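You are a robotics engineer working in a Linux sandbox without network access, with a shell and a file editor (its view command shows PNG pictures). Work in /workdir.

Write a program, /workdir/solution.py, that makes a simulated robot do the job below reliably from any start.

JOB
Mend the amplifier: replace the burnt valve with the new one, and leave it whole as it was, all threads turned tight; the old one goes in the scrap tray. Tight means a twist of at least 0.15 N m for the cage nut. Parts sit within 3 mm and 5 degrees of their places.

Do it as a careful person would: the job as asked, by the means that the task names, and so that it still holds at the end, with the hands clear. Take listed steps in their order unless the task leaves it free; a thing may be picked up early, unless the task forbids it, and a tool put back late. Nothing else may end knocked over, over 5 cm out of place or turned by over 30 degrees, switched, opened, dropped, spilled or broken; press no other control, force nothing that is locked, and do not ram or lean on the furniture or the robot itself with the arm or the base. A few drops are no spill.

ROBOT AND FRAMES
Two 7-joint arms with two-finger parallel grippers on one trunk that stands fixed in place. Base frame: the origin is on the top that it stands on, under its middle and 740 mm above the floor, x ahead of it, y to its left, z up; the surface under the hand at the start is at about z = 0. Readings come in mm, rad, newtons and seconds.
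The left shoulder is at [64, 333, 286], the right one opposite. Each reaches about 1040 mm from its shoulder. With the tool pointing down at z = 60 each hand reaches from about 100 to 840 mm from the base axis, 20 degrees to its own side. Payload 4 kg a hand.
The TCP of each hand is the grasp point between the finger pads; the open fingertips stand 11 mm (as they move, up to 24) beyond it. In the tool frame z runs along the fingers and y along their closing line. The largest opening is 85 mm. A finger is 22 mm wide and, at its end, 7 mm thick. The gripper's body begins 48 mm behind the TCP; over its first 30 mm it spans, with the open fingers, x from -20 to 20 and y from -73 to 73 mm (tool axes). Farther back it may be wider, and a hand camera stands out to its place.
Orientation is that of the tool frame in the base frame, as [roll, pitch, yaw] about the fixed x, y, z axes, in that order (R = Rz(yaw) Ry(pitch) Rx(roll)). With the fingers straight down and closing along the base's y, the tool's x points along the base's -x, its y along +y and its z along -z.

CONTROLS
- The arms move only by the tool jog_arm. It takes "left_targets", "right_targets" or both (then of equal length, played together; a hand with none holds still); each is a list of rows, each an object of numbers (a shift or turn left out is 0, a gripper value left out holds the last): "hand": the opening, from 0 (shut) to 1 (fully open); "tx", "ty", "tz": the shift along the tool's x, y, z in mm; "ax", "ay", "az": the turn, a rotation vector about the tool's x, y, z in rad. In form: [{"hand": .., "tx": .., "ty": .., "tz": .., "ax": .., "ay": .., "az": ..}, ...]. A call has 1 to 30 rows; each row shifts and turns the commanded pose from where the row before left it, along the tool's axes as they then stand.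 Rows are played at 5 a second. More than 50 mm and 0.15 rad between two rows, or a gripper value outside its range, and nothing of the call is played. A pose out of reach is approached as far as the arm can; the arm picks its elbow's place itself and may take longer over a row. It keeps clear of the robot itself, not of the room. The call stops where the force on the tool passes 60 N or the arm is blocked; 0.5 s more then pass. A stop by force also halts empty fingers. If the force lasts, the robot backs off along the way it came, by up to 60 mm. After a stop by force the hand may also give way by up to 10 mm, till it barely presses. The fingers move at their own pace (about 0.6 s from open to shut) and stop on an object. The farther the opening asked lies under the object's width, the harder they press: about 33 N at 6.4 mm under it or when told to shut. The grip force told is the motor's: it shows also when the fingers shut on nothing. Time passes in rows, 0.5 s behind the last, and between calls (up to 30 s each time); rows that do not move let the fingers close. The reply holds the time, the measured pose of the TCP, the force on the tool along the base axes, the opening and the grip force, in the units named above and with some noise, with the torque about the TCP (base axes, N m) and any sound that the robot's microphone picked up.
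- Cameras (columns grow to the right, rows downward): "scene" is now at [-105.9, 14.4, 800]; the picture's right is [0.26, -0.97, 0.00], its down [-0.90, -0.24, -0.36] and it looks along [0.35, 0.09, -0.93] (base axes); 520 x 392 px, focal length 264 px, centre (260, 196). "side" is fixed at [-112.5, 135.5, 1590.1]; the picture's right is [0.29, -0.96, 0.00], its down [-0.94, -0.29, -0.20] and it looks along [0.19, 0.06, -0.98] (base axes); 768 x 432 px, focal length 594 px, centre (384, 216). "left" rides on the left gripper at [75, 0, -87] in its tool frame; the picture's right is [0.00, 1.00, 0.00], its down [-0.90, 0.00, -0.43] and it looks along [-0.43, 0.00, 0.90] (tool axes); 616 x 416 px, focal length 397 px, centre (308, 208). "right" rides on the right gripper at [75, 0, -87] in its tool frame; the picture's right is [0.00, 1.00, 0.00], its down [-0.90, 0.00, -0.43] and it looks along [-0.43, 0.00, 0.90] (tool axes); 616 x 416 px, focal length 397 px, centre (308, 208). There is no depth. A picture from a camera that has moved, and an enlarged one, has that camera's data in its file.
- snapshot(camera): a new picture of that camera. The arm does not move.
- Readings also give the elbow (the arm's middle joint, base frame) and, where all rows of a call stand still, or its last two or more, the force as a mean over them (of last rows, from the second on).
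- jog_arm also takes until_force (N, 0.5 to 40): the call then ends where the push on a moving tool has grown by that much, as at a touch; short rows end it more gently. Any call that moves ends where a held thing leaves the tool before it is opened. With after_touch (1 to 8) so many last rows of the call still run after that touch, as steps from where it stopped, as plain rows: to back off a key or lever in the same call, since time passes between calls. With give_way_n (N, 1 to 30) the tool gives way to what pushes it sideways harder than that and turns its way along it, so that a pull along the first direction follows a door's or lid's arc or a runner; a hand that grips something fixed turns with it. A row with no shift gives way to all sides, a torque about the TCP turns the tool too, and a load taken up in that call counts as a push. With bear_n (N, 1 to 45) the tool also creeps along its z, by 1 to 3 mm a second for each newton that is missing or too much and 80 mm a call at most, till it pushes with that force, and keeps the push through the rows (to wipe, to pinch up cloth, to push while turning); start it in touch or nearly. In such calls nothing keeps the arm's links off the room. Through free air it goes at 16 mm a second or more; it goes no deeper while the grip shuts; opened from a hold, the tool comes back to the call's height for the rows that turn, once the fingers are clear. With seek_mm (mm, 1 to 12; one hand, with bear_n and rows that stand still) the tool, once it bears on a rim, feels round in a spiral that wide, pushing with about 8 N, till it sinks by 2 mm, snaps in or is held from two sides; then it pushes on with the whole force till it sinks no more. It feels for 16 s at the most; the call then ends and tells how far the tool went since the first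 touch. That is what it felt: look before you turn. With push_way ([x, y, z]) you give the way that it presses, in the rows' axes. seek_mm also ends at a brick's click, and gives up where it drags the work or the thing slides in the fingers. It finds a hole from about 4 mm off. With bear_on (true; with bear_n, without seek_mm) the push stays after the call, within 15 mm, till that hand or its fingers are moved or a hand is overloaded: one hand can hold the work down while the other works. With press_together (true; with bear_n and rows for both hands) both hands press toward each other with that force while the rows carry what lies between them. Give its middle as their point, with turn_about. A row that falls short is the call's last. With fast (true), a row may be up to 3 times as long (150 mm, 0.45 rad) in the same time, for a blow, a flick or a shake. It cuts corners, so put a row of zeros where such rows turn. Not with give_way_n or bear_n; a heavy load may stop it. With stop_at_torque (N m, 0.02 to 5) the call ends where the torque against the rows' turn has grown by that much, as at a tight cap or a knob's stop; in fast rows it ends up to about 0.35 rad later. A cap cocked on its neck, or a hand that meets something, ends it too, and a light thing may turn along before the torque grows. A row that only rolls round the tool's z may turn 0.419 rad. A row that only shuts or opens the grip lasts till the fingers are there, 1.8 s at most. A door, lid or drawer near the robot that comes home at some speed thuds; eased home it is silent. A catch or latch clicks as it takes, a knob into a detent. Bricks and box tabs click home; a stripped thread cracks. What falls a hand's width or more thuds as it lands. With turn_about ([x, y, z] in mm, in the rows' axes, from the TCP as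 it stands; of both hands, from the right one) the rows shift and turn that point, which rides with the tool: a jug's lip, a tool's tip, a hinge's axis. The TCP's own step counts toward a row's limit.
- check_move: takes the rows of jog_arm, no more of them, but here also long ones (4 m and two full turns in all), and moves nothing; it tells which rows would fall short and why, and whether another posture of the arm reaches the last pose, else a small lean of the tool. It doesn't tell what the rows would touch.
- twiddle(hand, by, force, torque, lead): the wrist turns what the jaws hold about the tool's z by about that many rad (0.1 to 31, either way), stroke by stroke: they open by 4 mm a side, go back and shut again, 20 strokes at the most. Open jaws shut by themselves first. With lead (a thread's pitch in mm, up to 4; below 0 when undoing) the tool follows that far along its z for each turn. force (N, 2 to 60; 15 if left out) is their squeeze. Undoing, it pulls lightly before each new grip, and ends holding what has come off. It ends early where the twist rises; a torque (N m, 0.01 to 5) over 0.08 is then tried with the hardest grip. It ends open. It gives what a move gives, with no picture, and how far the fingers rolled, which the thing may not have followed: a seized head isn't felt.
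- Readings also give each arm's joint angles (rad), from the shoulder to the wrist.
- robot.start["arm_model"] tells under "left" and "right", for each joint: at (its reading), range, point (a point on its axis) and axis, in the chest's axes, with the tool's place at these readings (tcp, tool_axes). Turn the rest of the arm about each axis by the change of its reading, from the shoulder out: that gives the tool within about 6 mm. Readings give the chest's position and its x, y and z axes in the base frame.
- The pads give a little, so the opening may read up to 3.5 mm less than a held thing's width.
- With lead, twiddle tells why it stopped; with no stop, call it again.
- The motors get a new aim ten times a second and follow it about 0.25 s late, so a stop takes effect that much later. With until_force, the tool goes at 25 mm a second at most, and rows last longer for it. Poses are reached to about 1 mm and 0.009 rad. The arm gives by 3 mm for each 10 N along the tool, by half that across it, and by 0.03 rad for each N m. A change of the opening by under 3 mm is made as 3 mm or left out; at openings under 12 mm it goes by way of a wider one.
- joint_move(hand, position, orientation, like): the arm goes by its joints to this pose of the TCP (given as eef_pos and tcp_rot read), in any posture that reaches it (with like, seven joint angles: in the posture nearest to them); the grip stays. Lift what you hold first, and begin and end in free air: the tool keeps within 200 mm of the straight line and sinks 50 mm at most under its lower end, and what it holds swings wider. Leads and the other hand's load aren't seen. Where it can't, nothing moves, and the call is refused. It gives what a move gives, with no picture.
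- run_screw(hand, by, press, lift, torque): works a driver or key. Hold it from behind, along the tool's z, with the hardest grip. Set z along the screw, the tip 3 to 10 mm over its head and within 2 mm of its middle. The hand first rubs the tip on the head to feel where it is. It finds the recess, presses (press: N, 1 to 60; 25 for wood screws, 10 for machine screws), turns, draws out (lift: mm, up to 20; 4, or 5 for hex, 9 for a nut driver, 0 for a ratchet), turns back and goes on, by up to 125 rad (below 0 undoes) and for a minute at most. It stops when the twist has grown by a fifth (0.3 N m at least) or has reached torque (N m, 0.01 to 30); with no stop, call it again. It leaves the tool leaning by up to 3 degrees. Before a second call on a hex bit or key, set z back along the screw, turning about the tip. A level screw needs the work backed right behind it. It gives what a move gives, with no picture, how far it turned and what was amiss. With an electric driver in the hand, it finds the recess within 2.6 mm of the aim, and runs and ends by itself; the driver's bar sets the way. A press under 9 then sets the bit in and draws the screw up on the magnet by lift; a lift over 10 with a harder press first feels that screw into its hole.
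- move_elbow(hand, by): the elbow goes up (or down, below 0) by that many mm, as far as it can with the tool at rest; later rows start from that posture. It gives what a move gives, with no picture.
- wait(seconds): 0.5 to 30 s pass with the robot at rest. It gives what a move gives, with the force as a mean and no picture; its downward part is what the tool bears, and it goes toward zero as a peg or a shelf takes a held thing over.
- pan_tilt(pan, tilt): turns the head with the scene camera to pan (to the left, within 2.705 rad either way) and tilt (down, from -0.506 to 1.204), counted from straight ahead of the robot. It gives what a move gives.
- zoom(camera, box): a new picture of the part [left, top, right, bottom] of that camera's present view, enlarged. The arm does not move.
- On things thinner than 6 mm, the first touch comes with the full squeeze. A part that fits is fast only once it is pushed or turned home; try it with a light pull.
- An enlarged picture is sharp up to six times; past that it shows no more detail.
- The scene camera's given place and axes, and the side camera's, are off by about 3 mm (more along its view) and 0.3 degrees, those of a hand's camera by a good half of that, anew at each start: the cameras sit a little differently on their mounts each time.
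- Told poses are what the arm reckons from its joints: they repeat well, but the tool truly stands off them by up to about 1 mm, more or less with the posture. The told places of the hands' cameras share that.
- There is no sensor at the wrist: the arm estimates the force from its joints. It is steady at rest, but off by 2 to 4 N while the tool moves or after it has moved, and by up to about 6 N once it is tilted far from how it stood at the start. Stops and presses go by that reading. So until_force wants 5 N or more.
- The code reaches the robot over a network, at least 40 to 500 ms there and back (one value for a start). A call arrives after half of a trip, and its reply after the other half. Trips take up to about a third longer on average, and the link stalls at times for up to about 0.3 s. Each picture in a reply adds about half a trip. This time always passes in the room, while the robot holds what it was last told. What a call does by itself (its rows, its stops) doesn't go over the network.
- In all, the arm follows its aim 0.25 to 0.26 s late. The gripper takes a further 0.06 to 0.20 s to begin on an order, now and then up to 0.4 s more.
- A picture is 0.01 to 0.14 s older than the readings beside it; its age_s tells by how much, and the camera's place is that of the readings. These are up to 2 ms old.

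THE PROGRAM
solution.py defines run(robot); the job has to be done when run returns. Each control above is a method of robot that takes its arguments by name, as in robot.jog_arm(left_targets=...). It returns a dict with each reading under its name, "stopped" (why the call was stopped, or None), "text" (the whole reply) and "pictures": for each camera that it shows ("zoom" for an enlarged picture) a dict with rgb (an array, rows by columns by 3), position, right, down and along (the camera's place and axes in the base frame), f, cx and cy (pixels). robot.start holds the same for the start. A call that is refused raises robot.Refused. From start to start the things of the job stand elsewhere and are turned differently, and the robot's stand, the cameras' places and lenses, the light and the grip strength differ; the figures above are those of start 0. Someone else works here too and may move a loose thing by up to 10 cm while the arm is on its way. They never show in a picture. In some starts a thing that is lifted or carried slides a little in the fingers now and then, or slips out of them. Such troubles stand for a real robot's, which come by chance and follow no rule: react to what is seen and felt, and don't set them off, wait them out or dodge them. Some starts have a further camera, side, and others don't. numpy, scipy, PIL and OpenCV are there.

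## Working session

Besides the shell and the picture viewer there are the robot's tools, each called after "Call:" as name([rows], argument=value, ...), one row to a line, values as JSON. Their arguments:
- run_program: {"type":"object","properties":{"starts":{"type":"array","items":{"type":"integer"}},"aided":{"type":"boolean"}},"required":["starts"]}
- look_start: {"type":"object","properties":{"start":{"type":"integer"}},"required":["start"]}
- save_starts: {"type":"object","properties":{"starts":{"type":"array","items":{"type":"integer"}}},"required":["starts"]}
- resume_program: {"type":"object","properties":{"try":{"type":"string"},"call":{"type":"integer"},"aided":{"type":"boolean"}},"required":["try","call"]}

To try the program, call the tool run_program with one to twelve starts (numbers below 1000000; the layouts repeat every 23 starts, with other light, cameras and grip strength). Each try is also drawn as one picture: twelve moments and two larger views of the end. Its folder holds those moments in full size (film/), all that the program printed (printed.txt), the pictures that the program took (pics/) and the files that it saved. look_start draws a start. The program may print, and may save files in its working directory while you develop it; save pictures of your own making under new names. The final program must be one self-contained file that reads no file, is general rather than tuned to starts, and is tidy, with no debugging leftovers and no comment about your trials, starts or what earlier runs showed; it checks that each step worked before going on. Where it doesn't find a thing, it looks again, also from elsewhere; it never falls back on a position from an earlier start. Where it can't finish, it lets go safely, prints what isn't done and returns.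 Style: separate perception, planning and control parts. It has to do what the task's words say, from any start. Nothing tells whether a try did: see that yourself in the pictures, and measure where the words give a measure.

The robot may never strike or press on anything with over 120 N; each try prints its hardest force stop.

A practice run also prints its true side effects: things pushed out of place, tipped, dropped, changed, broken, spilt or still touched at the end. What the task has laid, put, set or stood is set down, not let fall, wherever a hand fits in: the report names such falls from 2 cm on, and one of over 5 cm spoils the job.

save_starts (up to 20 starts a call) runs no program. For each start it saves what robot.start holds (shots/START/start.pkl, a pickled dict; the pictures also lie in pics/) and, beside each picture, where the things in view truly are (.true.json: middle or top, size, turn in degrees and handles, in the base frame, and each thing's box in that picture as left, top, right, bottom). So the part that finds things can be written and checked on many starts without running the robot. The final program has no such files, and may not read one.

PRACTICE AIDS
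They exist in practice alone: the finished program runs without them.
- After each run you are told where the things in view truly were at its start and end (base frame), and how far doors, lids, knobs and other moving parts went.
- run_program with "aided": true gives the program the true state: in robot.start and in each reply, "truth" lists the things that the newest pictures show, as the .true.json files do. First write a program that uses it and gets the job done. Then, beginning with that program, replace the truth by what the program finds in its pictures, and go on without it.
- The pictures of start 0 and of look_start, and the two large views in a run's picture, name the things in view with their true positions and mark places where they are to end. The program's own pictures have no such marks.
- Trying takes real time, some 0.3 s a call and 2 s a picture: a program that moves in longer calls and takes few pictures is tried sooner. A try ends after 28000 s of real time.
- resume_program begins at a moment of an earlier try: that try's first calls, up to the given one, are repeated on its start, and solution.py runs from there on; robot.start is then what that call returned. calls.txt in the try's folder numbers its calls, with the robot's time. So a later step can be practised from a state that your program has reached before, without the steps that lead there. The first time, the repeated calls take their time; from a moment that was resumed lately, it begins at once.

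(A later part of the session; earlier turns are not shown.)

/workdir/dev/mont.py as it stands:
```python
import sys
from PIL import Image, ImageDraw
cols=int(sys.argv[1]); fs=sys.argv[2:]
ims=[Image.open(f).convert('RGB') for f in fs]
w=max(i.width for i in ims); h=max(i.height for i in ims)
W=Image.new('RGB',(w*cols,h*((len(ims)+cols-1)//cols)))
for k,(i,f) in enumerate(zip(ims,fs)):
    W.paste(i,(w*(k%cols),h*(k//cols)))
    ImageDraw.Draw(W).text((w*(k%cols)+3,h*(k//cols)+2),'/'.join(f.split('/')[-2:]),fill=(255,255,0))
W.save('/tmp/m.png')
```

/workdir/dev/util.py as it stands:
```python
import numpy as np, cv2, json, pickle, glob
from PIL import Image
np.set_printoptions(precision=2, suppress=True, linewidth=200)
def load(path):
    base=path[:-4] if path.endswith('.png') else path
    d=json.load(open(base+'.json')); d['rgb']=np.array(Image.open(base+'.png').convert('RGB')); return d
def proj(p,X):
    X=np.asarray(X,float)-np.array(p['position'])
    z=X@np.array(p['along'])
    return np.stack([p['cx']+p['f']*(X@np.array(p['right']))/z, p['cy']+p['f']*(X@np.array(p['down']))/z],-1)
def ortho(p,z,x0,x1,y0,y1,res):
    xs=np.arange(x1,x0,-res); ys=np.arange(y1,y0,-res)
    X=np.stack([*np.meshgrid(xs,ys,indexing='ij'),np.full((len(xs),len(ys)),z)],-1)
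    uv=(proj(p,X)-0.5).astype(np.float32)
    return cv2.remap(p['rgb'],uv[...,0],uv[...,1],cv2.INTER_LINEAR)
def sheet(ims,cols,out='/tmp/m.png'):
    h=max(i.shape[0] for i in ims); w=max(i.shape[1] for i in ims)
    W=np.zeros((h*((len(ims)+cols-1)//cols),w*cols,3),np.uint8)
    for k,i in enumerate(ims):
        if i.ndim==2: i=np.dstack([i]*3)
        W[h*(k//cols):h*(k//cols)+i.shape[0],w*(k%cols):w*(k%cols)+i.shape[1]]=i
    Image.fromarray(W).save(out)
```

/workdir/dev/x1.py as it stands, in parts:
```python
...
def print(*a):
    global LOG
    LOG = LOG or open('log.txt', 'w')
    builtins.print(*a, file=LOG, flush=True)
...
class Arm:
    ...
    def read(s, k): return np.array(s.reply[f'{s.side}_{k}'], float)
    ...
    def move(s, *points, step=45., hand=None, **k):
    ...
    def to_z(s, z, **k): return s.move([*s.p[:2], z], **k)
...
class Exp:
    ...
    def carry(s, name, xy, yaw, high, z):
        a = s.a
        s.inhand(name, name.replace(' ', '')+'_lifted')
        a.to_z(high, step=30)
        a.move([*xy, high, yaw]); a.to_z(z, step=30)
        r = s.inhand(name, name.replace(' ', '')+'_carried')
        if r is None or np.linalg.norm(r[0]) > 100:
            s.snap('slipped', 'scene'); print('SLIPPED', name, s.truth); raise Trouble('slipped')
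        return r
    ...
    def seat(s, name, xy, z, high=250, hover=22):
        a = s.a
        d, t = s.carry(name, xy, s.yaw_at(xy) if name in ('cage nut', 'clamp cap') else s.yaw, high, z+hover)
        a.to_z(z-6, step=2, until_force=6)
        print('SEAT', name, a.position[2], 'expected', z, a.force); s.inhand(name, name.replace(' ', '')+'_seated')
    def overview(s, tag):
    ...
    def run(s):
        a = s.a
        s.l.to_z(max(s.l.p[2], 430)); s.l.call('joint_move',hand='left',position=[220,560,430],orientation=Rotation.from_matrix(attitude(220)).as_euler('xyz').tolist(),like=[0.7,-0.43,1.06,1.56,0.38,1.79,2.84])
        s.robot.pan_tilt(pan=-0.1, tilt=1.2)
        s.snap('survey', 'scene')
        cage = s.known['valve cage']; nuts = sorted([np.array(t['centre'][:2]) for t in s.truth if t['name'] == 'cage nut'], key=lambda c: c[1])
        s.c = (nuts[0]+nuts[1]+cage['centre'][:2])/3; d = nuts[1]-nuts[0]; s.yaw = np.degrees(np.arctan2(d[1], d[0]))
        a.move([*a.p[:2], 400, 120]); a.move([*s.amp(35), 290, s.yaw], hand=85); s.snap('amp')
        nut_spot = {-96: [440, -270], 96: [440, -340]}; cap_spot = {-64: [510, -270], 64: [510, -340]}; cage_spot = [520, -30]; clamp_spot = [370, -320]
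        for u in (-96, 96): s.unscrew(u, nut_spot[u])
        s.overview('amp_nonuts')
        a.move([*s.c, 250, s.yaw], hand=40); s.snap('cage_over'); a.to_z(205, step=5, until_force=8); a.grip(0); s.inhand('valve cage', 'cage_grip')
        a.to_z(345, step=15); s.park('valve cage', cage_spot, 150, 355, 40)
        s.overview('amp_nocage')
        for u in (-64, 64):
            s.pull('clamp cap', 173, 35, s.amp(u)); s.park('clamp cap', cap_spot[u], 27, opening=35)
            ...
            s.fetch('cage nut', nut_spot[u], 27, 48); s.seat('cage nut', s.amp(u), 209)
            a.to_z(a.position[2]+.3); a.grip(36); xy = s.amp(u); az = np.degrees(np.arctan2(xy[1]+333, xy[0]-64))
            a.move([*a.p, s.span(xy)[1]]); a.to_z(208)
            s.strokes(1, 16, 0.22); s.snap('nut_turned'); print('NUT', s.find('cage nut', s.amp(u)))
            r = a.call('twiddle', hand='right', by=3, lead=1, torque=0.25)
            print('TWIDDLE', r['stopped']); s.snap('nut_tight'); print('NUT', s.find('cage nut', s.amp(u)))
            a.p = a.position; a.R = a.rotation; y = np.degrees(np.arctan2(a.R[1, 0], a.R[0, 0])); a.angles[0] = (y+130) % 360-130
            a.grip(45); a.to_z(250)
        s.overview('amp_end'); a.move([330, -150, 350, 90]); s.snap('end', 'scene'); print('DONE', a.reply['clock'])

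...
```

```bash
cd /workdir; python3 dev/mont.py 2 runs/023_start*/s0*.png; cut -c1-300 runs/023_start*/log.txt
```

```text
  [7.0] joint_move ['hand', 'position', 'orientation', 'like'] p=[219.9 560.5 430.1] aim=[431.7 331.  378.8] F=[-0.5  0.1  1.6] M=[0.0, -0.04, -0.08] w=85.1 g=0.2 q=[ 0.7 -0.4  1.1  1.6  0.4  1.8  2.8]  
  [10.1] jog_arm [] p=[ 299.4 -249.9  300.2] aim=[ 300. -250.  300.] F=[-0.5  1.6  0.6] M=[-0.39, -0.15, 0.1] w=85.1 g=0.1 q=[ 0.5 -0.1  0.1  2.   0.   1.3  1.2]  
  [14.2] jog_arm [] p=[ 299.3 -149.   329.9] aim=[ 300. -150.  330.] F=[0.1 0.3 0.3] M=[-0.15, 0.11, -0.07] w=85.1 g=0.0 q=[ 0.6 -0.  -0.   1.8 -0.   1.4  0.9]  
  [17.7] jog_arm [] p=[400.9 100.3 419.5] aim=[400. 100. 420.] F=[ 4.2 -1.   1.3] M=[-0.12, -0.39, 0.77] w=85.1 g=0.0 q=[ 0.4  0.5  0.1  2.1 -2.   1.6  2.7]  
  [4.6] joint_move ['hand', 'position', 'orientation', 'like'] p=[219.6 559.8 430.3] aim=[361.  106.1 348.4] F=[ 1.3 -1.7  1. ] M=[0.25, -0.03, 0.22] w=85.2 g=0.1 q=[ 0.7 -0.4  1.   1.6  0.4  1.8  2.8]  
  [8.0] jog_arm [] p=[ 299.6 -249.7  300.1] aim=[ 300. -250.  300.] F=[-0.1 -2.3  1.1] M=[0.47, 0.04, 0.12] w=85.2 g=0.1 q=[ 0.8 -0.1  0.4  2.   0.1  1.3  1.2]  
  [13.6] jog_arm [] p=[ 300.5 -150.9  329.9] aim=[ 300. -150.  330.] F=[-0.3 -2.3  0.6] M=[0.34, -0.11, 0.02] w=85.2 g=0.0 q=[ 0.9 -0.   0.3  1.8  0.   1.4  0.9]  
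  [18.0] jog_arm [] p=[400.   99.8 419.7] aim=[400. 100. 420.] F=[-2.7 -2.9  5.3] M=[-0.93, -0.28, -0.65] w=85.2 g=0.0 q=[ 0.6  0.6  0.4  2.1 -2.   1.8  2.6]  
```

View /tmp/m.png

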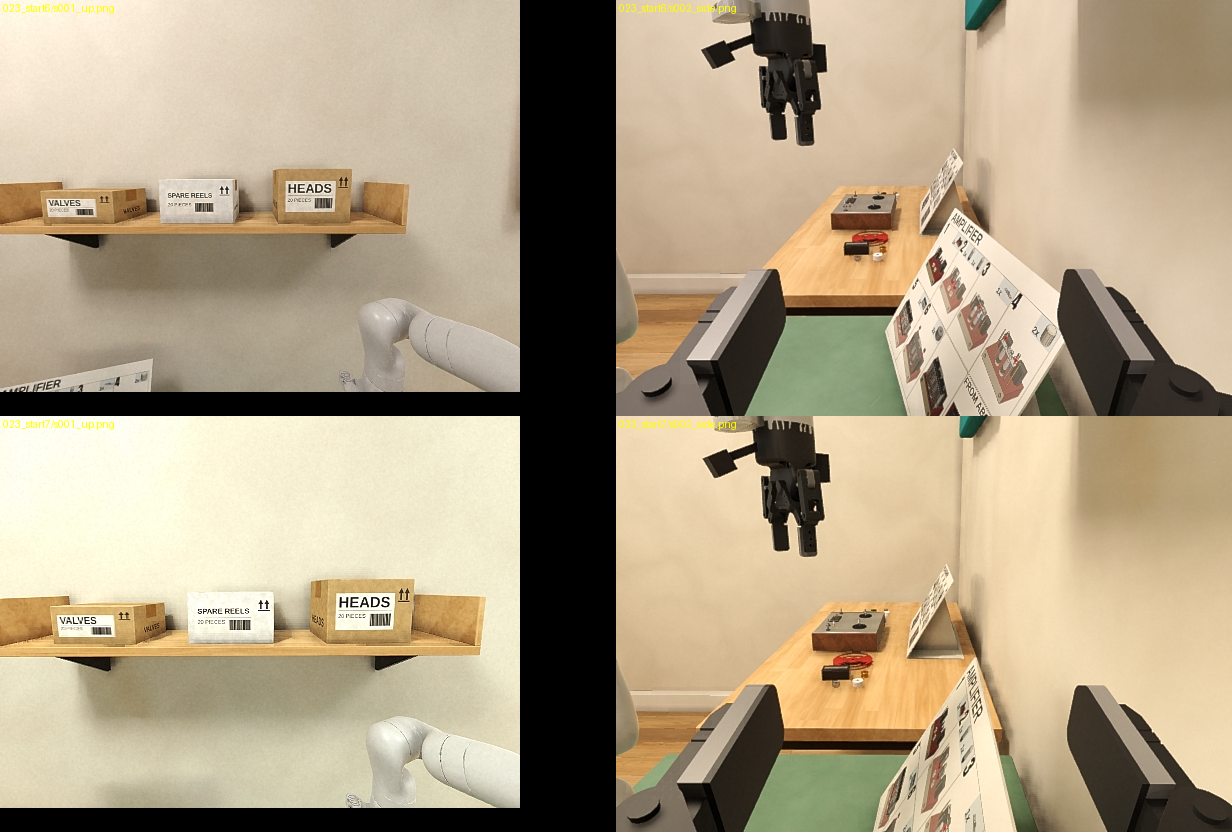

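```bash
cd /workdir; python3 - <<'E'
import sys; sys.path.insert(0,'dev')
from util import *
def ray(p,u,v): return np.array(p['position']), np.array(p['along'])+(u-p['cx'])/p['f']*np.array(p['right'])+(v-p['cy'])/p['f']*np.array(p['down'])
def atx(p,u,v,x): o,d=ray(p,u,v); return o+d*(x-o[0])/d[0]
p=load('runs/023_start6/s001_up.png'); print(p['position'],p['f'])
for x in (430,450,470,500): print(x,'under',atx(p,250,234,x),'top',atx(p,250,225,x),'rightend',atx(p,407,225,x))
for x in (640,660,680): print(x,'back top',atx(p,255,212,x),'rightend',atx(p,364,212,x),'bracket',atx(p,332,248,x),atx(p,98,248,x))
p=load('runs/023_start7/s001_up.png'); print(p['position'],p['f'])
for x in (400,430,450,470): print(x,'under',atx(p,250,656-416,x),'top',atx(p,250,645-416,x),'rightend',atx(p,481,645-416,x))
for x in (600,620,640): print(x,'back top',atx(p,290,628-416,x),'rightend',atx(p,415,628-416,x),'bracket',atx(p,376,670-416,x),atx(p,108,670-416,x))
E
```

```text
[-68.0, -0.0, 890.8] 200.4
430 under [430.    25.1  744.11] top [430.    24.99 767.47] rightend [ 430.  -373.   767.4]
450 under [450.    26.11 738.22] top [450.    25.99 762.52] rightend [ 450.   -387.98  762.45]
470 under [470.    27.12 732.33] top [470.    27.   757.56] rightend [ 470.   -402.96  757.49]
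500 under [500.    28.63 723.5 ] top [500.    28.5  750.13] rightend [ 500.   -425.43  750.06]
640 back top [640.    17.4  762.89] rightend [ 640.   -372.82  762.85] bracket [ 640.   -262.95  629.93] [640.   589.54 630.15]
660 back top [660.    17.89 759.28] rightend [ 660.   -383.35  759.23] bracket [ 660.   -270.38  622.56] [660.   606.2  622.78]
680 back top [680.    18.38 755.67] rightend [ 680.   -393.88  755.62] bracket [ 680.   -277.81  615.19] [680.   622.85 615.42]
[-67.9, -0.1, 890.6] 215.2
400 under [400.    22.02 744.55] top [400.    21.91 769.61] rightend [ 400.   -491.09  769.56]
430 under [430.    23.44 735.19] top [430.    23.32 761.86] rightend [ 430.   -522.57  761.8 ]
450 under [450.    24.39 728.95] top [450.    24.26 756.69] rightend [ 450.   -543.55  756.63]
470 under [470.    25.33 722.7 ] top [470.    25.2  751.51] rightend [ 470.   -564.54  751.45]
600 back top [600.   -94.67 772.44] rightend [ 600.   -487.71  772.42] bracket [ 600.   -372.47  635.99] [600.   486.95 636.12]
620 back top [620.   -97.5  768.91] rightend [ 620.   -502.31  768.88] bracket [ 620.   -383.62  628.36] [620.   501.53 628.5 ]
640 back top [ 640.   -100.34  765.37] rightend [ 640.   -516.91  765.34] bracket [ 640.   -394.77  620.74] [640.   516.12 620.88]
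```

```bash
cd /workdir; python3 - <<'E'
s=open('dev/x1.py').read()
s=s.replace("s.l.to_z(max(s.l.p[2], 430)); ","s.l.move([min(s.l.p[0], 300), *s.l.p[1:]]); ")
s=s.replace("a.move([*a.p[:2], 400, 120]);","a.move([300, -60, 350, 120]);")
s=s.replace("""        a.to_z(high, step=30)
        a.move([*xy, high, yaw]); a.to_z(z, step=30)""","""        a.to_z(high if a.p[0] < 350 else min(high, 315), step=30)
        a.move([*xy, high if xy[0] < 350 else min(high, 315), yaw]); a.to_z(z, step=30)""")
s=s.replace("""        a.to_z(z-6, step=2, until_force=6)
        print('SEAT'""","""        off = (a.rotation @ d)[:2]
        if np.linalg.norm(off) > 1.8: print('SHIFT', off); a.move([*(xy-off), a.p[2]])
        a.to_z(z-6, step=2, until_force=6)
        print('SEAT'""")
s=s.replace("a.move([330, -150, 350, 90])","a.move([300, -150, 330, 90])")
open('dev/x1.py','w').write(s)
E
cp dev/x1.py solution.py; python3 -c "import solution"
```

```text
(no output)
```

Call:
run_program(starts=[3,4,5,7,11,14,16,21], aided=true)

```text
start 3: the program ran to its end; ended at 973 s after 482 calls; force stops 0; side effects: none; picture: runs/024_start3/film.png
truly, at the start (base frame, mm): amplifier chassis middle [219.0, 158.0, 94.0], turned -91.0 degrees; valve cage middle [176.0, 158.0, 128.0], turned -91.0 degrees; good valve middle [176.0, 186.0, 102.0], turned -91.0 degrees; new valve middle [317.0, -95.0, 55.0], turned -150.0 degrees; cage nut middle [177.0, 254.0, 184.0], turned -91.0 degrees; cage nut middle [174.0, 62.0, 184.0], turned -91.0 degrees; burnt valve middle [175.0, 130.0, 102.0], turned -91.0 degrees; scrap tray top [154.0, -98.0, 2.0], turned -108.0 degrees
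truly, at the end (base frame, mm): amplifier chassis middle [219.0, 157.0, 94.0], turned -91.0 degrees; valve cage middle [177.0, 159.0, 128.0], turned -91.0 degrees; good valve middle [176.0, 186.0, 102.0], turned -91.0 degrees; new valve middle [175.0, 130.0, 107.0], turned -154.0 degrees; cage nut middle [178.0, 254.0, 184.0], turned 77.0 degrees; cage nut middle [174.0, 62.0, 187.0], turned -101.0 degrees; burnt valve middle [156.0, -98.0, 19.0], turned -123.0 degrees; scrap tray top [154.0, -98.0, 2.0], turned -108.0 degrees; valve stand middle [332.0, -121.0, 11.0], turned -60.0 degrees; scrap tray middle [154.0, -98.0, 18.0], turned -108.0 degrees

start 4: the program ran to its end; ended at 389 s after 215 calls; force stops 0; side effects: amp valve burnt is still touched; picture: runs/024_start4/film.png
truly, at the start (base frame, mm): amplifier chassis middle [236.0, 142.0, 94.0], turned -86.0 degrees; valve cage middle [193.0, 139.0, 128.0], turned -86.0 degrees; good valve middle [191.0, 167.0, 102.0], turned -86.0 degrees; new valve middle [208.0, -51.0, 55.0], turned -142.0 degrees; cage nut middle [186.0, 235.0, 184.0], turned -86.0 degrees; cage nut middle [200.0, 43.0, 184.0], turned -86.0 degrees; burnt valve middle [195.0, 111.0, 102.0], turned -86.0 degrees; scrap tray top [40.0, -165.0, 2.0], turned -66.0 degrees; amplifier leaflet middle [479.0, 481.0, 133.0], turned -89.0 degrees; valve stand middle [226.0, -74.0, 11.0], turned -52.0 degrees
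truly, at the end (base frame, mm): amplifier chassis middle [236.0, 142.0, 94.0], turned -86.0 degrees; valve clamp middle [370.0, -319.0, 11.0], turned -90.0 degrees; valve cage middle [520.0, -29.0, 73.0], turned -90.0 degrees; good valve middle [191.0, 167.0, 102.0], turned -86.0 degrees; new valve middle [208.0, -51.0, 55.0], turned -142.0 degrees; cage nut middle [440.0, -340.0, 8.0], turned 90.0 degrees; cage nut middle [440.0, -270.0, 8.0], turned 18.0 degrees; burnt valve middle [51.0, -171.0, 143.0], turned -55.0 degrees; scrap tray top [40.0, -165.0, 2.0], turned -66.0 degrees; scrap tray middle [40.0, -165.0, 18.0], turned -66.0 degrees; valve stand middle [226.0, -74.0, 11.0], turned -52.0 degrees; amplifier leaflet middle [479.0, 481.0, 133.0], turned -89.0 degrees
TROUBLE reach

start 5: the program ran to its end; ended at 606 s after 342 calls; force stops 0; side effects: none; picture: runs/024_start5/film.png
truly, at the start (base frame, mm): amplifier chassis middle [249.0, 149.0, 94.0], turned -102.0 degrees; valve cage middle [207.0, 158.0, 128.0], turned -102.0 degrees; new valve middle [260.0, -56.0, 55.0], turned -159.0 degrees; cage nut middle [227.0, 252.0, 184.0], turned -102.0 degrees; cage nut middle [187.0, 64.0, 184.0], turned -102.0 degrees; scrap tray top [72.0, -178.0, 2.0], turned -101.0 degrees; valve stand middle [270.0, -84.0, 11.0], turned -69.0 degrees; amplifier leaflet middle [500.0, 464.0, 133.0], turned -91.0 degrees
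truly, at the end (base frame, mm): amplifier chassis middle [249.0, 149.0, 94.0], turned -102.0 degrees; valve clamp middle [207.0, 158.0, 154.0], turned -102.0 degrees; valve cage middle [521.0, -31.0, 73.0], turned -90.0 degrees; good valve middle [213.0, 186.0, 102.0], turned -102.0 degrees; new valve middle [202.0, 131.0, 102.0], turned -171.0 degrees; clamp cap middle [220.0, 221.0, 157.0], turned -96.0 degrees; cage nut middle [441.0, -341.0, 8.0], turned 55.0 degrees; cage nut middle [441.0, -270.0, 8.0], turned -17.0 degrees; scrap tray top [72.0, -178.0, 2.0], turned -101.0 degrees; valve stand middle [271.0, -84.0, 11.0], turned -69.0 degrees; scrap tray middle [72.0, -178.0, 18.0], turned -101.0 degrees
TROUBLE slipped

start 7: the program ran to its end; ended at 551 s after 234 calls; force stops 0; side effects: none; picture: runs/024_start7/film.png
truly, at the start (base frame, mm): amplifier chassis middle [181.0, 73.0, 94.0], turned -92.0 degrees; valve cage middle [138.0, 75.0, 128.0], turned -92.0 degrees; good valve middle [139.0, 103.0, 102.0], turned -92.0 degrees; new valve middle [208.0, -220.0, 55.0], turned 165.0 degrees; cage nut middle [141.0, 171.0, 184.0], turned -92.0 degrees; cage nut middle [135.0, -21.0, 184.0], turned -92.0 degrees; burnt valve middle [137.0, 47.0, 102.0], turned -92.0 degrees; scrap tray top [30.0, -180.0, 2.0], turned -93.0 degrees; amplifier leaflet middle [414.0, 362.0, 133.0], turned -93.0 degrees
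truly, at the end (base frame, mm): amplifier chassis middle [181.0, 73.0, 94.0], turned -92.0 degrees; valve clamp middle [371.0, -321.0, 11.0], turned -90.0 degrees; valve cage middle [519.0, -30.0, 73.0], turned -90.0 degrees; good valve middle [139.0, 103.0, 102.0], turned -92.0 degrees; new valve middle [208.0, -220.0, 55.0], turned 165.0 degrees; cage nut middle [440.0, -339.0, 8.0], turned 127.0 degrees; cage nut middle [439.0, -269.0, 8.0], turned 19.0 degrees; burnt valve middle [31.0, -177.0, 19.0], turned -74.0 degrees; scrap tray top [30.0, -180.0, 2.0], turned -93.0 degrees; valve stand middle [200.0, -249.0, 11.0], turned -105.0 degrees; scrap tray middle [30.0, -180.0, 18.0], turned -93.0 degrees; amplifier leaflet middle [414.0, 362.0, 133.0], turned -93.0 degrees
TROUBLE reach

start 11: the program ran to its end; ended at 830 s after 473 calls; force stops 0; side effects: none; picture: runs/024_start11/film.png
truly, at the start (base frame, mm): amplifier chassis middle [189.0, 136.0, 94.0], turned -92.0 degrees; valve cage middle [146.0, 138.0, 128.0], turned -92.0 degrees; new valve middle [266.0, -85.0, 55.0], turned 161.0 degrees; cage nut middle [149.0, 234.0, 184.0], turned -92.0 degrees; cage nut middle [143.0, 42.0, 184.0], turned -92.0 degrees; scrap tray top [66.0, -156.0, 2.0], turned -108.0 degrees; valve stand middle [256.0, -113.0, 11.0], turned -109.0 degrees
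truly, at the end (base frame, mm): amplifier chassis middle [189.0, 136.0, 94.0], turned -92.0 degrees; valve cage middle [146.0, 138.0, 128.0], turned -92.0 degrees; new valve middle [145.0, 110.0, 103.0], turned 159.0 degrees; cage nut middle [149.0, 234.0, 185.0], turned 44.0 degrees; cage nut middle [143.0, 42.0, 183.0], turned -3.0 degrees; burnt valve middle [67.0, -156.0, 19.0], turned -123.0 degrees; scrap tray top [66.0, -156.0, 2.0], turned -108.0 degrees; valve stand middle [256.0, -113.0, 11.0], turned -109.0 degrees; amplifier leaflet middle [408.0, 533.0, 133.0], turned -76.0 degrees; scrap tray middle [66.0, -156.0, 18.0], turned -108.0 degrees

start 14: the program ran to its end; ended at 885 s after 481 calls; force stops 0; side effects: none; picture: runs/024_start14/film.png
truly, at the start (base frame, mm): amplifier chassis middle [197.0, 143.0, 94.0], turned -91.0 degrees; valve cage middle [154.0, 143.0, 128.0], turned -91.0 degrees; new valve middle [344.0, -45.0, 55.0], turned 167.0 degrees; cage nut middle [156.0, 239.0, 184.0], turned -91.0 degrees; cage nut middle [153.0, 47.0, 184.0], turned -91.0 degrees; scrap tray top [183.0, -127.0, 2.0], turned -96.0 degrees; valve stand middle [337.0, -74.0, 11.0], turned -103.0 degrees; amplifier leaflet middle [417.0, 397.0, 133.0], turned -89.0 degrees
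truly, at the end (base frame, mm): amplifier chassis middle [197.0, 143.0, 94.0], turned -91.0 degrees; valve cage middle [154.0, 142.0, 127.0], turned -91.0 degrees; new valve middle [154.0, 115.0, 102.0], turned 166.0 degrees; cage nut middle [156.0, 239.0, 183.0], turned 71.0 degrees; cage nut middle [153.0, 47.0, 183.0], turned 1.0 degrees; burnt valve middle [189.0, -127.0, 19.0], turned -125.0 degrees; scrap tray top [183.0, -127.0, 2.0], turned -96.0 degrees; valve stand middle [337.0, -74.0, 11.0], turned -103.0 degrees; scrap tray middle [183.0, -127.0, 18.0], turned -96.0 degrees; amplifier leaflet middle [417.0, 397.0, 133.0], turned -89.0 degrees

start 16: the program ran to its end; ended at 470 s after 214 calls; force stops 0; side effects: amp valve burnt is still touched; picture: runs/024_start16/film.png
truly, at the start (base frame, mm): amplifier chassis middle [170.0, 85.0, 94.0], turned -83.0 degrees; valve cage middle [127.0, 79.0, 128.0], turned -83.0 degrees; new valve middle [337.0, -5.0, 55.0], turned 169.0 degrees; cage nut middle [115.0, 175.0, 184.0], turned -83.0 degrees; cage nut middle [140.0, -16.0, 184.0], turned -83.0 degrees; scrap tray top [39.0, -174.0, 2.0], turned -68.0 degrees; valve stand middle [331.0, -34.0, 11.0], turned -101.0 degrees; amplifier leaflet middle [401.0, 508.0, 133.0], turned -83.0 degrees
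truly, at the end (base frame, mm): amplifier chassis middle [170.0, 85.0, 94.0], turned -83.0 degrees; valve clamp middle [369.0, -321.0, 11.0], turned -90.0 degrees; valve cage middle [520.0, -29.0, 73.0], turned -90.0 degrees; good valve middle [124.0, 107.0, 102.0], turned -83.0 degrees; new valve middle [337.0, -5.0, 55.0], turned 169.0 degrees; cage nut middle [440.0, -341.0, 8.0], turned 127.0 degrees; cage nut middle [439.0, -270.0, 8.0], turned 18.0 degrees; burnt valve middle [51.0, -181.0, 164.0], turned -56.0 degrees; scrap tray top [39.0, -174.0, 2.0], turned -68.0 degrees; scrap tray middle [39.0, -174.0, 18.0], turned -68.0 degrees; valve stand middle [331.0, -34.0, 11.0], turned -101.0 degrees; amplifier leaflet middle [401.0, 508.0, 133.0], turned -83.0 degrees
TROUBLE reach

start 21: the program ran to its end; ended at 941 s after 468 calls; force stops 0; side effects: none; picture: runs/024_start21/film.png
truly, at the start (base frame, mm): amplifier chassis middle [192.0, 120.0, 94.0], turned -73.0 degrees; valve cage middle [151.0, 107.0, 128.0], turned -73.0 degrees; new valve middle [179.0, -135.0, 55.0], turned -170.0 degrees; cage nut middle [123.0, 198.0, 184.0], turned -73.0 degrees; cage nut middle [180.0, 15.0, 184.0], turned -73.0 degrees; scrap tray top [61.0, -152.0, 2.0], turned -91.0 degrees; valve stand middle [184.0, -165.0, 11.0], turned -80.0 degrees
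truly, at the end (base frame, mm): amplifier chassis middle [192.0, 120.0, 94.0], turned -73.0 degrees; valve cage middle [151.0, 107.0, 128.0], turned -72.0 degrees; new valve middle [160.0, 80.0, 102.0], turned -144.0 degrees; cage nut middle [123.0, 198.0, 185.0], turned -63.0 degrees; cage nut middle [180.0, 15.0, 184.0], turned 22.0 degrees; burnt valve middle [66.0, -149.0, 19.0], turned -123.0 degrees; scrap tray top [61.0, -152.0, 2.0], turned -91.0 degrees; valve stand middle [184.0, -165.0, 11.0], turned -80.0 degrees; scrap tray middle [61.0, -152.0, 18.0], turned -91.0 degrees; amplifier leaflet middle [452.0, 480.0, 133.0], turned -94.0 degrees
```

```bash
cd /workdir; cat > dev/xs.py <<'E'
import sys,re,numpy as np
for d in sys.argv[1:]:
    print('==',d); out=[]; last=None
    for l in open(d+'/log.txt'):
        if l.startswith('  ['):
            if 'leant' in l or 'out of reach' in l or 'left the' in l or 'thud' in l or 'blocked' in l or 'crack' in l or 'slid' in l: out.append('\n!!'+re.sub(r'M=.*q=','q=',l.strip())[:380]+'\n')
            continue
        m=re.match(r'INHAND (\w+) \[(.*)\] tilt (\d+) yaw (\d+)',l)
        if m:
            v=np.array(m.group(2).split(),float); k,st=m.group(1).split('_'); t=int(m.group(3))
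            if last is not None and st in('lifted','carried','seated','pressed') and last[0][-3:]==k[-3:] and (np.abs(v-last[1]).max()>2 or t>1): out.append(f'SLIDE {k} {st} {v-last[1]} tilt {t}')
            last=(k,v); continue
        l=re.sub(r"\{'name': '[a-z ]*', 'centre': (\[.*?\]), 'size': .*?\], 'yaw': (.*?), 'tilt': (\d+).*?\}",r'\1 \2 t\3',l.strip())
        out.append(re.sub(r'\s+',' ',l)[:150])
    print(' | '.join(out))
E
python3 dev/xs.py runs/024_start*
```

```text
== runs/024_start11

!![127.5] move_elbow ['hand', 'by'] p=[ 440.  -270.1  249.7] aim=[ 440. -270.  250.] F=[ 1.6  0.2 -1.1] q=[-0.1  0.3 -0.3  1.8  0.1  1.1  1.3]  ['right hand out of reach, approached as far as the arm can: row 1']
 | SLIDE cagenut carried [ 0.  -0.4  3.6] tilt 0 | 
!![253.7] move_elbow ['hand', 'by'] p=[ 440.1 -339.4  249.1] aim=[ 440.  -339.9  250. ] F=[ 0.8  1.8 -0.9] q=[-0.5  0.3 -0.5  1.8  0.2  1.1  1.4]  ['right hand out of reach, approached as far as the arm can: row 1']
 | PULL clamp cap 12.1 grip 35.8 | PULL clamp cap 11.0 grip 36.0 | BURNT -28.0 | PULL burnt valve 12.4 grip 35.7 | TRAY [ 82.4 -166. 51.7] | BURNT at [67.0, -156.0, 19.0] -123.0 t92 [66.0, -156.0, 18.0] -108.0 t0 | SEAT new valve 137.3 expected 139 [ 0.7 1.7 -3.3] | PRESS new valve 22.8 snap True from 137.3 to 131.0 | SLIDE newvalve pressed [-0.8  0.3 -0.3] tilt 3 | VALVE [145.0, 112.0, 103.0] 159.0 t3 | SEAT valve clamp 172.2 expected 173 [ 1.4 1.7 -0.2] | SEAT clamp cap 172.2 expected 175 [ 0.4 1.5 -0.9] | SLIDE clampcap seated [ 0.1 -0.3 -2.3] tilt 0 | PRESS clamp cap 20.2 snap True from 172.2 to 170.8 | CAP [148.0, 202.0, 155.0] -99.0 t0 | SEAT clamp cap 173.9 expected 175 [0.1 1.2 1. ] | PRESS clamp cap 22.9 snap True from 173.9 to 172.8 | CAP [144.0, 74.0, 155.0] -92.0 t0 | SEAT valve cage 204.4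 expected 205 [ 0.7 1.6 -3.2] | SEAT cage nut 207.0 expected 209 [1.9 1.1 0.8] | STROKE STOP 7 stopped in row 4 (right hand): the torque grew by the amount asked; the commanded pose is now the measured one | NUT [149.0, 234.0, 186.0] -145.0 t0 | TWIDDLE None | NUT [149.0, 234.0, 185.0] 44.0 t0 | SLIDE cagenut carried [-0.5  1.   2.7] tilt 1 | SEAT cage nut 210.8 expected 209 [ 0.3 1. -0.1] | STROKE STOP 12 stopped in row 4 (right hand): the torque grew by the amount asked; the commanded pose is now the measured one | NUT [143.0, 42.0, 184.0] 4.0 t0 | TWIDDLE the twist at the wrist rose to the torque asked for | NUT [143.0, 42.0, 183.0] -3.0 t0 | DONE 830.1
== runs/024_start14

!![129.8] move_elbow ['hand', 'by'] p=[ 439.8 -269.4  249.6] aim=[ 440. -270.  250.] F=[-1.1  0.9 -0.4] q=[-0.2  0.3 -0.4  1.8  0.1  1.1  1.3]  ['right hand out of reach, approached as far as the arm can: row 1']
 | 
!![255.5] move_elbow ['hand', 'by'] p=[ 440.6 -339.7  249.4] aim=[ 440. -340.  250.] F=[-0.9  0.3  0.7] q=[-0.3  0.2 -0.3  1.8  0.1  1.1  1.5]  ['right hand out of reach, approached as far as the arm can: row 1']
 | PULL clamp cap 11.6 grip 38.3 | PULL clamp cap 11.5 grip 37.8 | BURNT -28.0 | PULL burnt valve 13.4 grip 37.7 | TRAY [ 200.4 -136.3 52.9] | BURNT at [189.0, -127.0, 19.0] -125.0 t92 [183.0, -127.0, 18.0] -96.0 t0 | SEAT new valve 138.6 expected 139 [-1.7 1.9 0.1] | PRESS new valve 18.6 snap True from 138.6 to 129.9 | VALVE [154.0, 115.0, 102.0] 166.0 t0 | SEAT valve clamp 172.3 expected 173 [-1.2 -0.2 1.8] | SHIFT [-0.2 -2.3] | SEAT clamp cap 175.0 expected 175 [-1.7 1.6 1.2] | PRESS clamp cap 21.3 snap True from 175.0 to 173.6 | CAP [155.0, 207.0, 155.0] -95.0 t0 | SEAT clamp cap 174.3 expected 175 [-0.2 1. 1.8] | PRESS clamp cap 23.1 snap True from 174.3 to 172.9 | CAP [153.0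, 79.0, 155.0] -91.0 t0 | SEAT valve cage 205.1 expected 205 [-1.7 -0.4 1.1] | SEAT cage nut 210.0 expected 209 [-1. 0. 1.4] | STROKE STOP 11 stopped in row 9 (right hand): the torque grew by the amount asked; the commanded pose is now the measured one | NUT [156.0, 239.0, 184.0] 89.0 t0 | TWIDDLE the twist at the wrist rose to the torque asked for | NUT [156.0, 239.0, 183.0] 71.0 t0 | SEAT cage nut 209.5 expected 209 [-1.6 0.9 0.8] | STROKE STOP 12 stopped in row 4 (right hand): the torque grew by the amount asked; the commanded pose is now the measured one | NUT [153.0, 47.0, 184.0] 6.0 t0 | TWIDDLE the twist at the wrist rose to the torque asked for | NUT [153.0, 47.0, 183.0] 1.0 t0 | DONE 884.5
== runs/024_start16

!![150.7] move_elbow ['hand', 'by'] p=[ 440.1 -270.   251.1] aim=[ 440.  -269.9  250. ] F=[ 0.7 -0.3 -0.1] q=[-0.2  0.3 -0.5  1.8  0.1  1.1  1.3]  ['right hand out of reach, approached as far as the arm can: row 1']
 | 
!![291.2] move_elbow ['hand', 'by'] p=[ 440.4 -340.7  251.2] aim=[ 440.  -339.9  250. ] F=[ 1.3 -0.3  1.8] q=[-0.5  0.3 -0.5  1.8  0.2  1.1  1.4]  ['right hand out of reach, approached as far as the arm can: row 1']
 | PULL clamp cap 12.4 grip 36.3 | PULL clamp cap 8.4 grip 37.1 | BURNT -28.0 | PULL burnt valve 9.6 grip 37.1 | 
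!![469.5] jog_arm [] p=[  72.2 -193.2  179.1] aim=[  56.3 -184.    90. ] F=[-1.1  1.1  2.1] q=[-0.   0.4 -0.1  2.5 -0.5  1.1  2.7]  ['right hand out of reach, approached as far as the arm can: row 2 (row 2: joint 4 at its end (1 is at the shoulder); short by 19.0 mm and 0.0 rad)']
 | TROUBLE reach
== runs/024_start21
SLIDE cagenut carried [-0.9  0.7  2.7] tilt 0 | 
!![140.2] move_elbow ['hand', 'by'] p=[ 440.6 -269.7  249.4] aim=[ 440. -270.  250.] F=[-0.6  0.4 -0.2] q=[-0.   0.3 -0.2  1.8  0.1  1.1  1.3]  ['right hand out of reach, approached as far as the arm can: row 1']
 | SLIDE cagenut lifted [ 0.3 -0.2 -3. ] tilt 1 | 
!![275.8] move_elbow ['hand', 'by'] p=[ 440.6 -339.8  248.9] aim=[ 440. -340.  250.] F=[-0.2  1.5 -0.4] q=[-0.3  0.3 -0.3  1.8  0.1  1.1  1.5]  ['right hand out of reach, approached as far as the arm can: row 1']
 | PULL clamp cap 14.0 grip 39.2 | PULL clamp cap 13.8 grip 39.2 | SLIDE valveclamp carried [0.4 0.5 3.6] tilt 0 | BURNT -28.0 | PULL burnt valve 12.7 grip 39.9 | TRAY [ 78.3 -162.7 50.8] | BURNT at [66.0, -149.0, 19.0] -123.0 t91 [61.0, -152.0, 18.0] -91.0 t0 | SEAT new valve 138.8 expected 139 [0.7 0.9 1.5] | PRESS new valve 20.1 snap True from 138.8 to 130.1 | VALVE [160.0, 80.0, 102.0] -144.0 t0 | SEAT valve clamp 173.7 expected 173 [ 0.3 1.3 -0.3] | SEAT clamp cap 175.2 expected 175 [0.2 0.1 0.2] | PRESS clamp cap 14.8 snap True from 175.2 to 173.9 | CAP [132.0, 168.0, 155.0] -73.0 t0 | SEAT clamp cap 175.3 expected 175 [ 0.8 1.4 -0.9] | PRESS clamp cap 18.6 snap True from 175.3 to 174.2 | CAP [171.0, 46.0, 155.0] -73.0 t0 | SEAT valve cage 205.4 expected 205 [ 0. 0.5 -2.5] | SEAT cage nut 210.2 expected 209 [0. 0.9 0.3] | STROKE STOP 7 stopped in row 9 (right hand): the torque grew by the amount asked; the commanded pose is now the measured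 one | NUT [123.0, 198.0, 186.0] 109.0 t0 | TWIDDLE None | NUT [123.0, 198.0, 185.0] -63.0 t0 | SEAT cage nut 208.5 expected 209 [ 1.2 0.7 -0.7] | STROKE STOP 12 stopped in row 3 (right hand): the torque grew by the amount asked; the commanded pose is now the measured one | NUT [180.0, 15.0, 184.0] 25.0 t0 | TWIDDLE the twist at the wrist rose to the torque asked for | NUT [180.0, 15.0, 184.0] 22.0 t0 | DONE 940.0
== runs/024_start3

!![150.6] move_elbow ['hand', 'by'] p=[ 440.1 -269.8  250.3] aim=[ 440.1 -270.1  250. ] F=[-1.9 -0.7  1.7] q=[-0.3  0.3 -0.6  1.8  0.2  1.1  1.2]  ['right hand out of reach, approached as far as the arm can: row 1']
 | SLIDE cagenut lifted [3.1 1.  1.3] tilt 0 | 
!![289.7] move_elbow ['hand', 'by'] p=[ 440.9 -339.3  249.1] aim=[ 440.1 -340.1  250. ] F=[ 0.8 -1.8  0.9] q=[-0.4  0.3 -0.5  1.8  0.2  1.1  1.4]  ['right hand out of reach, approached as far as the arm can: row 1']
 | PULL clamp cap 15.1 grip 39.0 | PULL clamp cap 10.0 grip 38.9 | BURNT -28.0 | PULL burnt valve 12.4 grip 39.2 | TRAY [ 170.3 -107.8 51.3] | BURNT at [156.0, -98.0, 19.0] -123.0 t92 [154.0, -98.0, 18.0] -108.0 t0 | SEAT new valve 143.3 expected 139 [ 0.1 -1. 0.7] | PRESS new valve 38.5 snap False from 143.3 to 142.3 | SLIDE newvalve pressed [-1.4 -0.4 -1. ] tilt 9 | VALVE [176.0, 133.0, 107.0] -154.0 t4 | SEAT valve clamp 181.1 expected 173 [-2.3 -1.8 2.7] | SEAT clamp cap 186.8 expected 175 [-0.7 -0.9 3. ] | PRESS clamp cap 14.8 snap True from 186.8 to 175.3 | CAP [177.0, 223.0, 157.0] -102.0 t0 | SEAT clamp cap 185.9 expected 175 [ 0.3 -2.7 2.3] | PRESS clamp cap 32.1 snap False from 185.9 to 174.4 | SLIDE clampcap pressed [ 5.5  0.  -3.3] tilt 51 | OFF clamp cap [174.7 94. ] [179.0, 113.0, 158.0] 6.0 t92 | CAP [179.0, 113.0, 158.0] 6.0 t92 | SEAT valve cage 206.2 expected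 205 [-1. -2. -0.8] | SEAT cage nut 208.8 expected 209 [-0.7 -2.6 1.3] | STROKE STOP 11 stopped in row 9 (right hand): the torque grew by the amount asked; the commanded pose is now the measured one | NUT [178.0, 254.0, 184.0] 79.0 t0 | TWIDDLE the twist at the wrist rose to the torque asked for | NUT [178.0, 254.0, 184.0] 77.0 t0 | SEAT cage nut 215.6 expected 209 [ 0.8 -1.2 2. ] | STROKE STOP 3 stopped in row 8 (right hand): the torque grew by the amount asked; the commanded pose is now the measured one | NUT [174.0, 62.0, 188.0] 70.0 t0 | TWIDDLE None | NUT [174.0, 62.0, 187.0] -101.0 t0 | DONE 972.7
== runs/024_start4

!![124.4] move_elbow ['hand', 'by'] p=[ 440.6 -270.6  251. ] aim=[ 440. -270.  250.] F=[-1.1  0.2 -1.8] q=[-0.2  0.3 -0.5  1.8  0.1  1.1  1.3]  ['right hand out of reach, approached as far as the arm can: row 1']
 | 
!![246.1] move_elbow ['hand', 'by'] p=[ 440.4 -340.3  250.4] aim=[ 440. -340.  250.] F=[-0.4  0.2 -0.4] q=[-0.4  0.3 -0.4  1.8  0.1  1.1  1.5]  ['right hand out of reach, approached as far as the arm can: row 1']
 | PULL clamp cap 12.5 grip 38.1 | PULL clamp cap 11.5 grip 37.9 | BURNT -28.0 | PULL burnt valve 12.1 grip 37.6 | 
!![389.4] jog_arm [] p=[  70.6 -182.4  158.5] aim=[  57.3 -175.    90. ] F=[-0.7  2.4  1.2] q=[-0.7  0.9 -1.2  2.5  0.   0.7  1.8]  ['right hand out of reach, approached as far as the arm can: row 3 (row 3: joint 4 at its end (1 is at the shoulder); short by 34.0 mm and 0.0 rad)']
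 | TROUBLE reach
== runs/024_start5

!![134.2] move_elbow ['hand', 'by'] p=[ 440.1 -269.3  250.1] aim=[ 440. -270.  250.] F=[ 0.9  0.5 -0.5] q=[ 0.1  0.2 -0.1  1.8  0.   1.1  1.4]  ['right hand out of reach, approached as far as the arm can: row 1']
 | 
!![273.2] move_elbow ['hand', 'by'] p=[ 440.6 -339.7  250.2] aim=[ 440. -340.  250.] F=[ 0.5 -0.1  0.9] q=[-0.3  0.3 -0.4  1.8  0.1  1.1  1.5]  ['right hand out of reach, approached as far as the arm can: row 1']
 | PULL clamp cap 15.6 grip 40.9 | PULL clamp cap 14.4 grip 40.5 | BURNT -28.0 | PULL burnt valve 12.0 grip 41.1 | TRAY [ 88.9 -186.2 51.8] | BURNT at [72.0, -172.0, 19.0] -125.0 t91 [72.0, -178.0, 18.0] -101.0 t0 | SEAT new valve 138.6 expected 139 [-0.1 1.8 1. ] | PRESS new valve 20.6 snap True from 138.6 to 130.2 | VALVE [202.0, 131.0, 102.0] -171.0 t1 | SLIDE valveclamp carried [-0.5  0.5  7. ] tilt 0 | SEAT valve clamp 179.2 expected 173 [-0.8 0.3 0.2] | SEAT clamp cap 184.3 expected 175 [-0.5 0.1 1.9] | PRESS clamp cap 31.4 snap False from 184.3 to 181.6 | SLIDE clampcap pressed [ 0.4  0.4 -2.7] tilt 6 | CAP [220.0, 221.0, 157.0] -96.0 t0 | SLIDE clampcap lifted [ 0.3  0.4 29.7] tilt 0 | INHAND clampcap_carried not seen 0.0 | SLIPPED clamp cap [[249.0, 149.0, 94.0] -102.0 t0, [207.0, 158.0, 154.0] -102.0 t0, [521.0, -31.0, 73.0] -90.0 t0, [213.0, 186.0, 102.0] -102.0 t0, [2 | TROUBLE slipped
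== runs/024_start7

!![165.2] move_elbow ['hand', 'by'] p=[ 439.5 -270.   250.8] aim=[ 440. -270.  250.] F=[-1.1 -1.9 -0.4] q=[ 0.6  0.3  0.5  1.8 -0.1  1.1  1.6]  ['right hand out of reach, approached as far as the arm can: row 1']
 | SLIDE cagenut lifted [-0.2 -1.1  3.7] tilt 0 | 
!![314.4] move_elbow ['hand', 'by'] p=[ 439.3 -339.4  250.4] aim=[ 440. -340.  250.] F=[-0.7 -1.8  0.4] q=[-0.5  0.3 -0.6  1.8  0.2  1.1  1.4]  ['right hand out of reach, approached as far as the arm can: row 1']
 | PULL clamp cap 4.0 grip 34.5 | PULL clamp cap 6.0 grip 34.6 | SLIDE clampcap carried [ 0.6  0.2 -2.7] tilt 0 | BURNT -28.0 | PULL burnt valve 10.3 grip 35.6 | TRAY [ 48.8 -175.6 51.9] | BURNT at [31.0, -177.0, 19.0] -74.0 t91 [30.0, -180.0, 18.0] -93.0 t0 | 
!![550.2] jog_arm ['until_force'] p=[ 208.7 -218.9  119.2] aim=[ 208. -220.   83.] F=[-0.7 -1.7  1.2] q=[-1.4 -0.5 -1.5  2.5 -0.7  0.8  2. ]  ['right hand out of reach, approached as far as the arm can: row 1 (row 1: joint 4 at its end (1 is at the shoulder); short by 5.0 mm and 0.0 rad)']
 | TROUBLE reach
```

```bash
cd /workdir; tail -14 runs/024_start5/log.txt | sed 's/M=.*\] w=/w=/; s/q=\[[^]]*\]//' | cut -c1-700; ls runs/024_start5/s*.png | tail -8; python3 dev/mont.py 3 $(ls runs/024_start5/s*.png | tail -6)
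```

```text
  [586.8] jog_arm [] p=[ 509.8 -269.2  250.2] aim=[ 510. -270.  250.] F=[ 1.3 -0.7  0.7] w=85.1 g=0.2   
  [589.0] jog_arm [] p=[ 510.7 -270.   117.1] aim=[ 510. -270.  117.] F=[-1.2  0.9 -1. ] w=85.1 g=0.1   
  [592.0] jog_arm [] p=[ 511.8 -271.    61.8] aim=[ 511. -271.   62.] F=[-0.1  1.2  0.7] w=34.8 g=0.1   
  [594.9] jog_arm ['until_force'] p=[ 510.9 -270.9   26.7] aim=[ 511. -271.   27.] F=[-0.3  0.4  0.8] w=34.8 g=0.1   
  [596.2] jog_arm [] p=[ 511.  -270.7   26.9] aim=[ 511. -271.   27.] F=[-0.4  0.5  0.7] w=0.0 g=32.4   
INHAND clampcap_grip [10.4 77.1 17.6] tilt 0 yaw 179 w 0.0
  [598.1] jog_arm [] p=[ 510.7 -271.    56.6] aim=[ 511. -271.   57.] F=[ 0.9  1.5 -0.6] w=0.0 g=33.2   
INHAND clampcap_lifted [10.7 77.5 47.3] tilt 0 yaw 179 w 0.0
  [601.0] jog_arm [] p=[ 511.  -270.9  250.1] aim=[ 511. -271.  250.] F=[ 0.   0.3 -1. ] w=0.0 g=33.0   
  [603.9] jog_arm [] p=[193.3  95.4 250.5] aim=[193.7  95.4 250. ] F=[0.1 0.2 0.4] w=0.0 g=32.9   
  [605.1] jog_arm [] p=[194.   95.2 197.2] aim=[193.7  95.4 197. ] F=[-0.5  0.2  0.6] w=0.0 g=32.9   
INHAND clampcap_carried not seen 0.0
SLIPPED clamp cap [{'name': 'amplifier chassis', 'centre': [249.0, 149.0, 94.0], 'size': [260.0, 184.0, 188.0], 'yaw': -102.0, 'tilt': 0, 'foot_top_z': [0.0, 188.0]}, {'name': 'valve clamp', 'centre': [207.0, 158.0, 154.0], 'size': [152.0, 34.0, 22.0], 'yaw': -102.0, 'tilt': 0, 'foot_top_z': [143.0, 165.0]}, {'name': 'valve cage', 'centre': [521.0, -31.0, 73.0], 'size': [226.0, 68.0, 145.0], 'yaw': -90.0, 'tilt': 0, 'foot_top_z': [0.0, 145.0]}, {'name': 'good valve', 'centre': [213.0, 186.0, 102.0], 'size': [31.0, 31.0, 90.0], 'yaw': -102.0, 'tilt': 0, 'foot_top_z': [57.0, 147.0]}, {'name': 'new valve', 'centre': [202.0, 131.0, 102.0], 'size': [31.0, 31.0, 90.0], 'yaw': -171.0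, 'tilt': 0, 'f
TROUBLE slipped
runs/024_start5/s076_clampcap_pressed.png
runs/024_start5/s077_cap_in.png
runs/024_start5/s078_clampcap_find.png
runs/024_start5/s079_clampcap_near.png
runs/024_start5/s080_clampcap_grip.png
runs/024_start5/s081_clampcap_lifted.png
runs/024_start5/s082_clampcap_carried.png
runs/024_start5/s083_slipped.png
```

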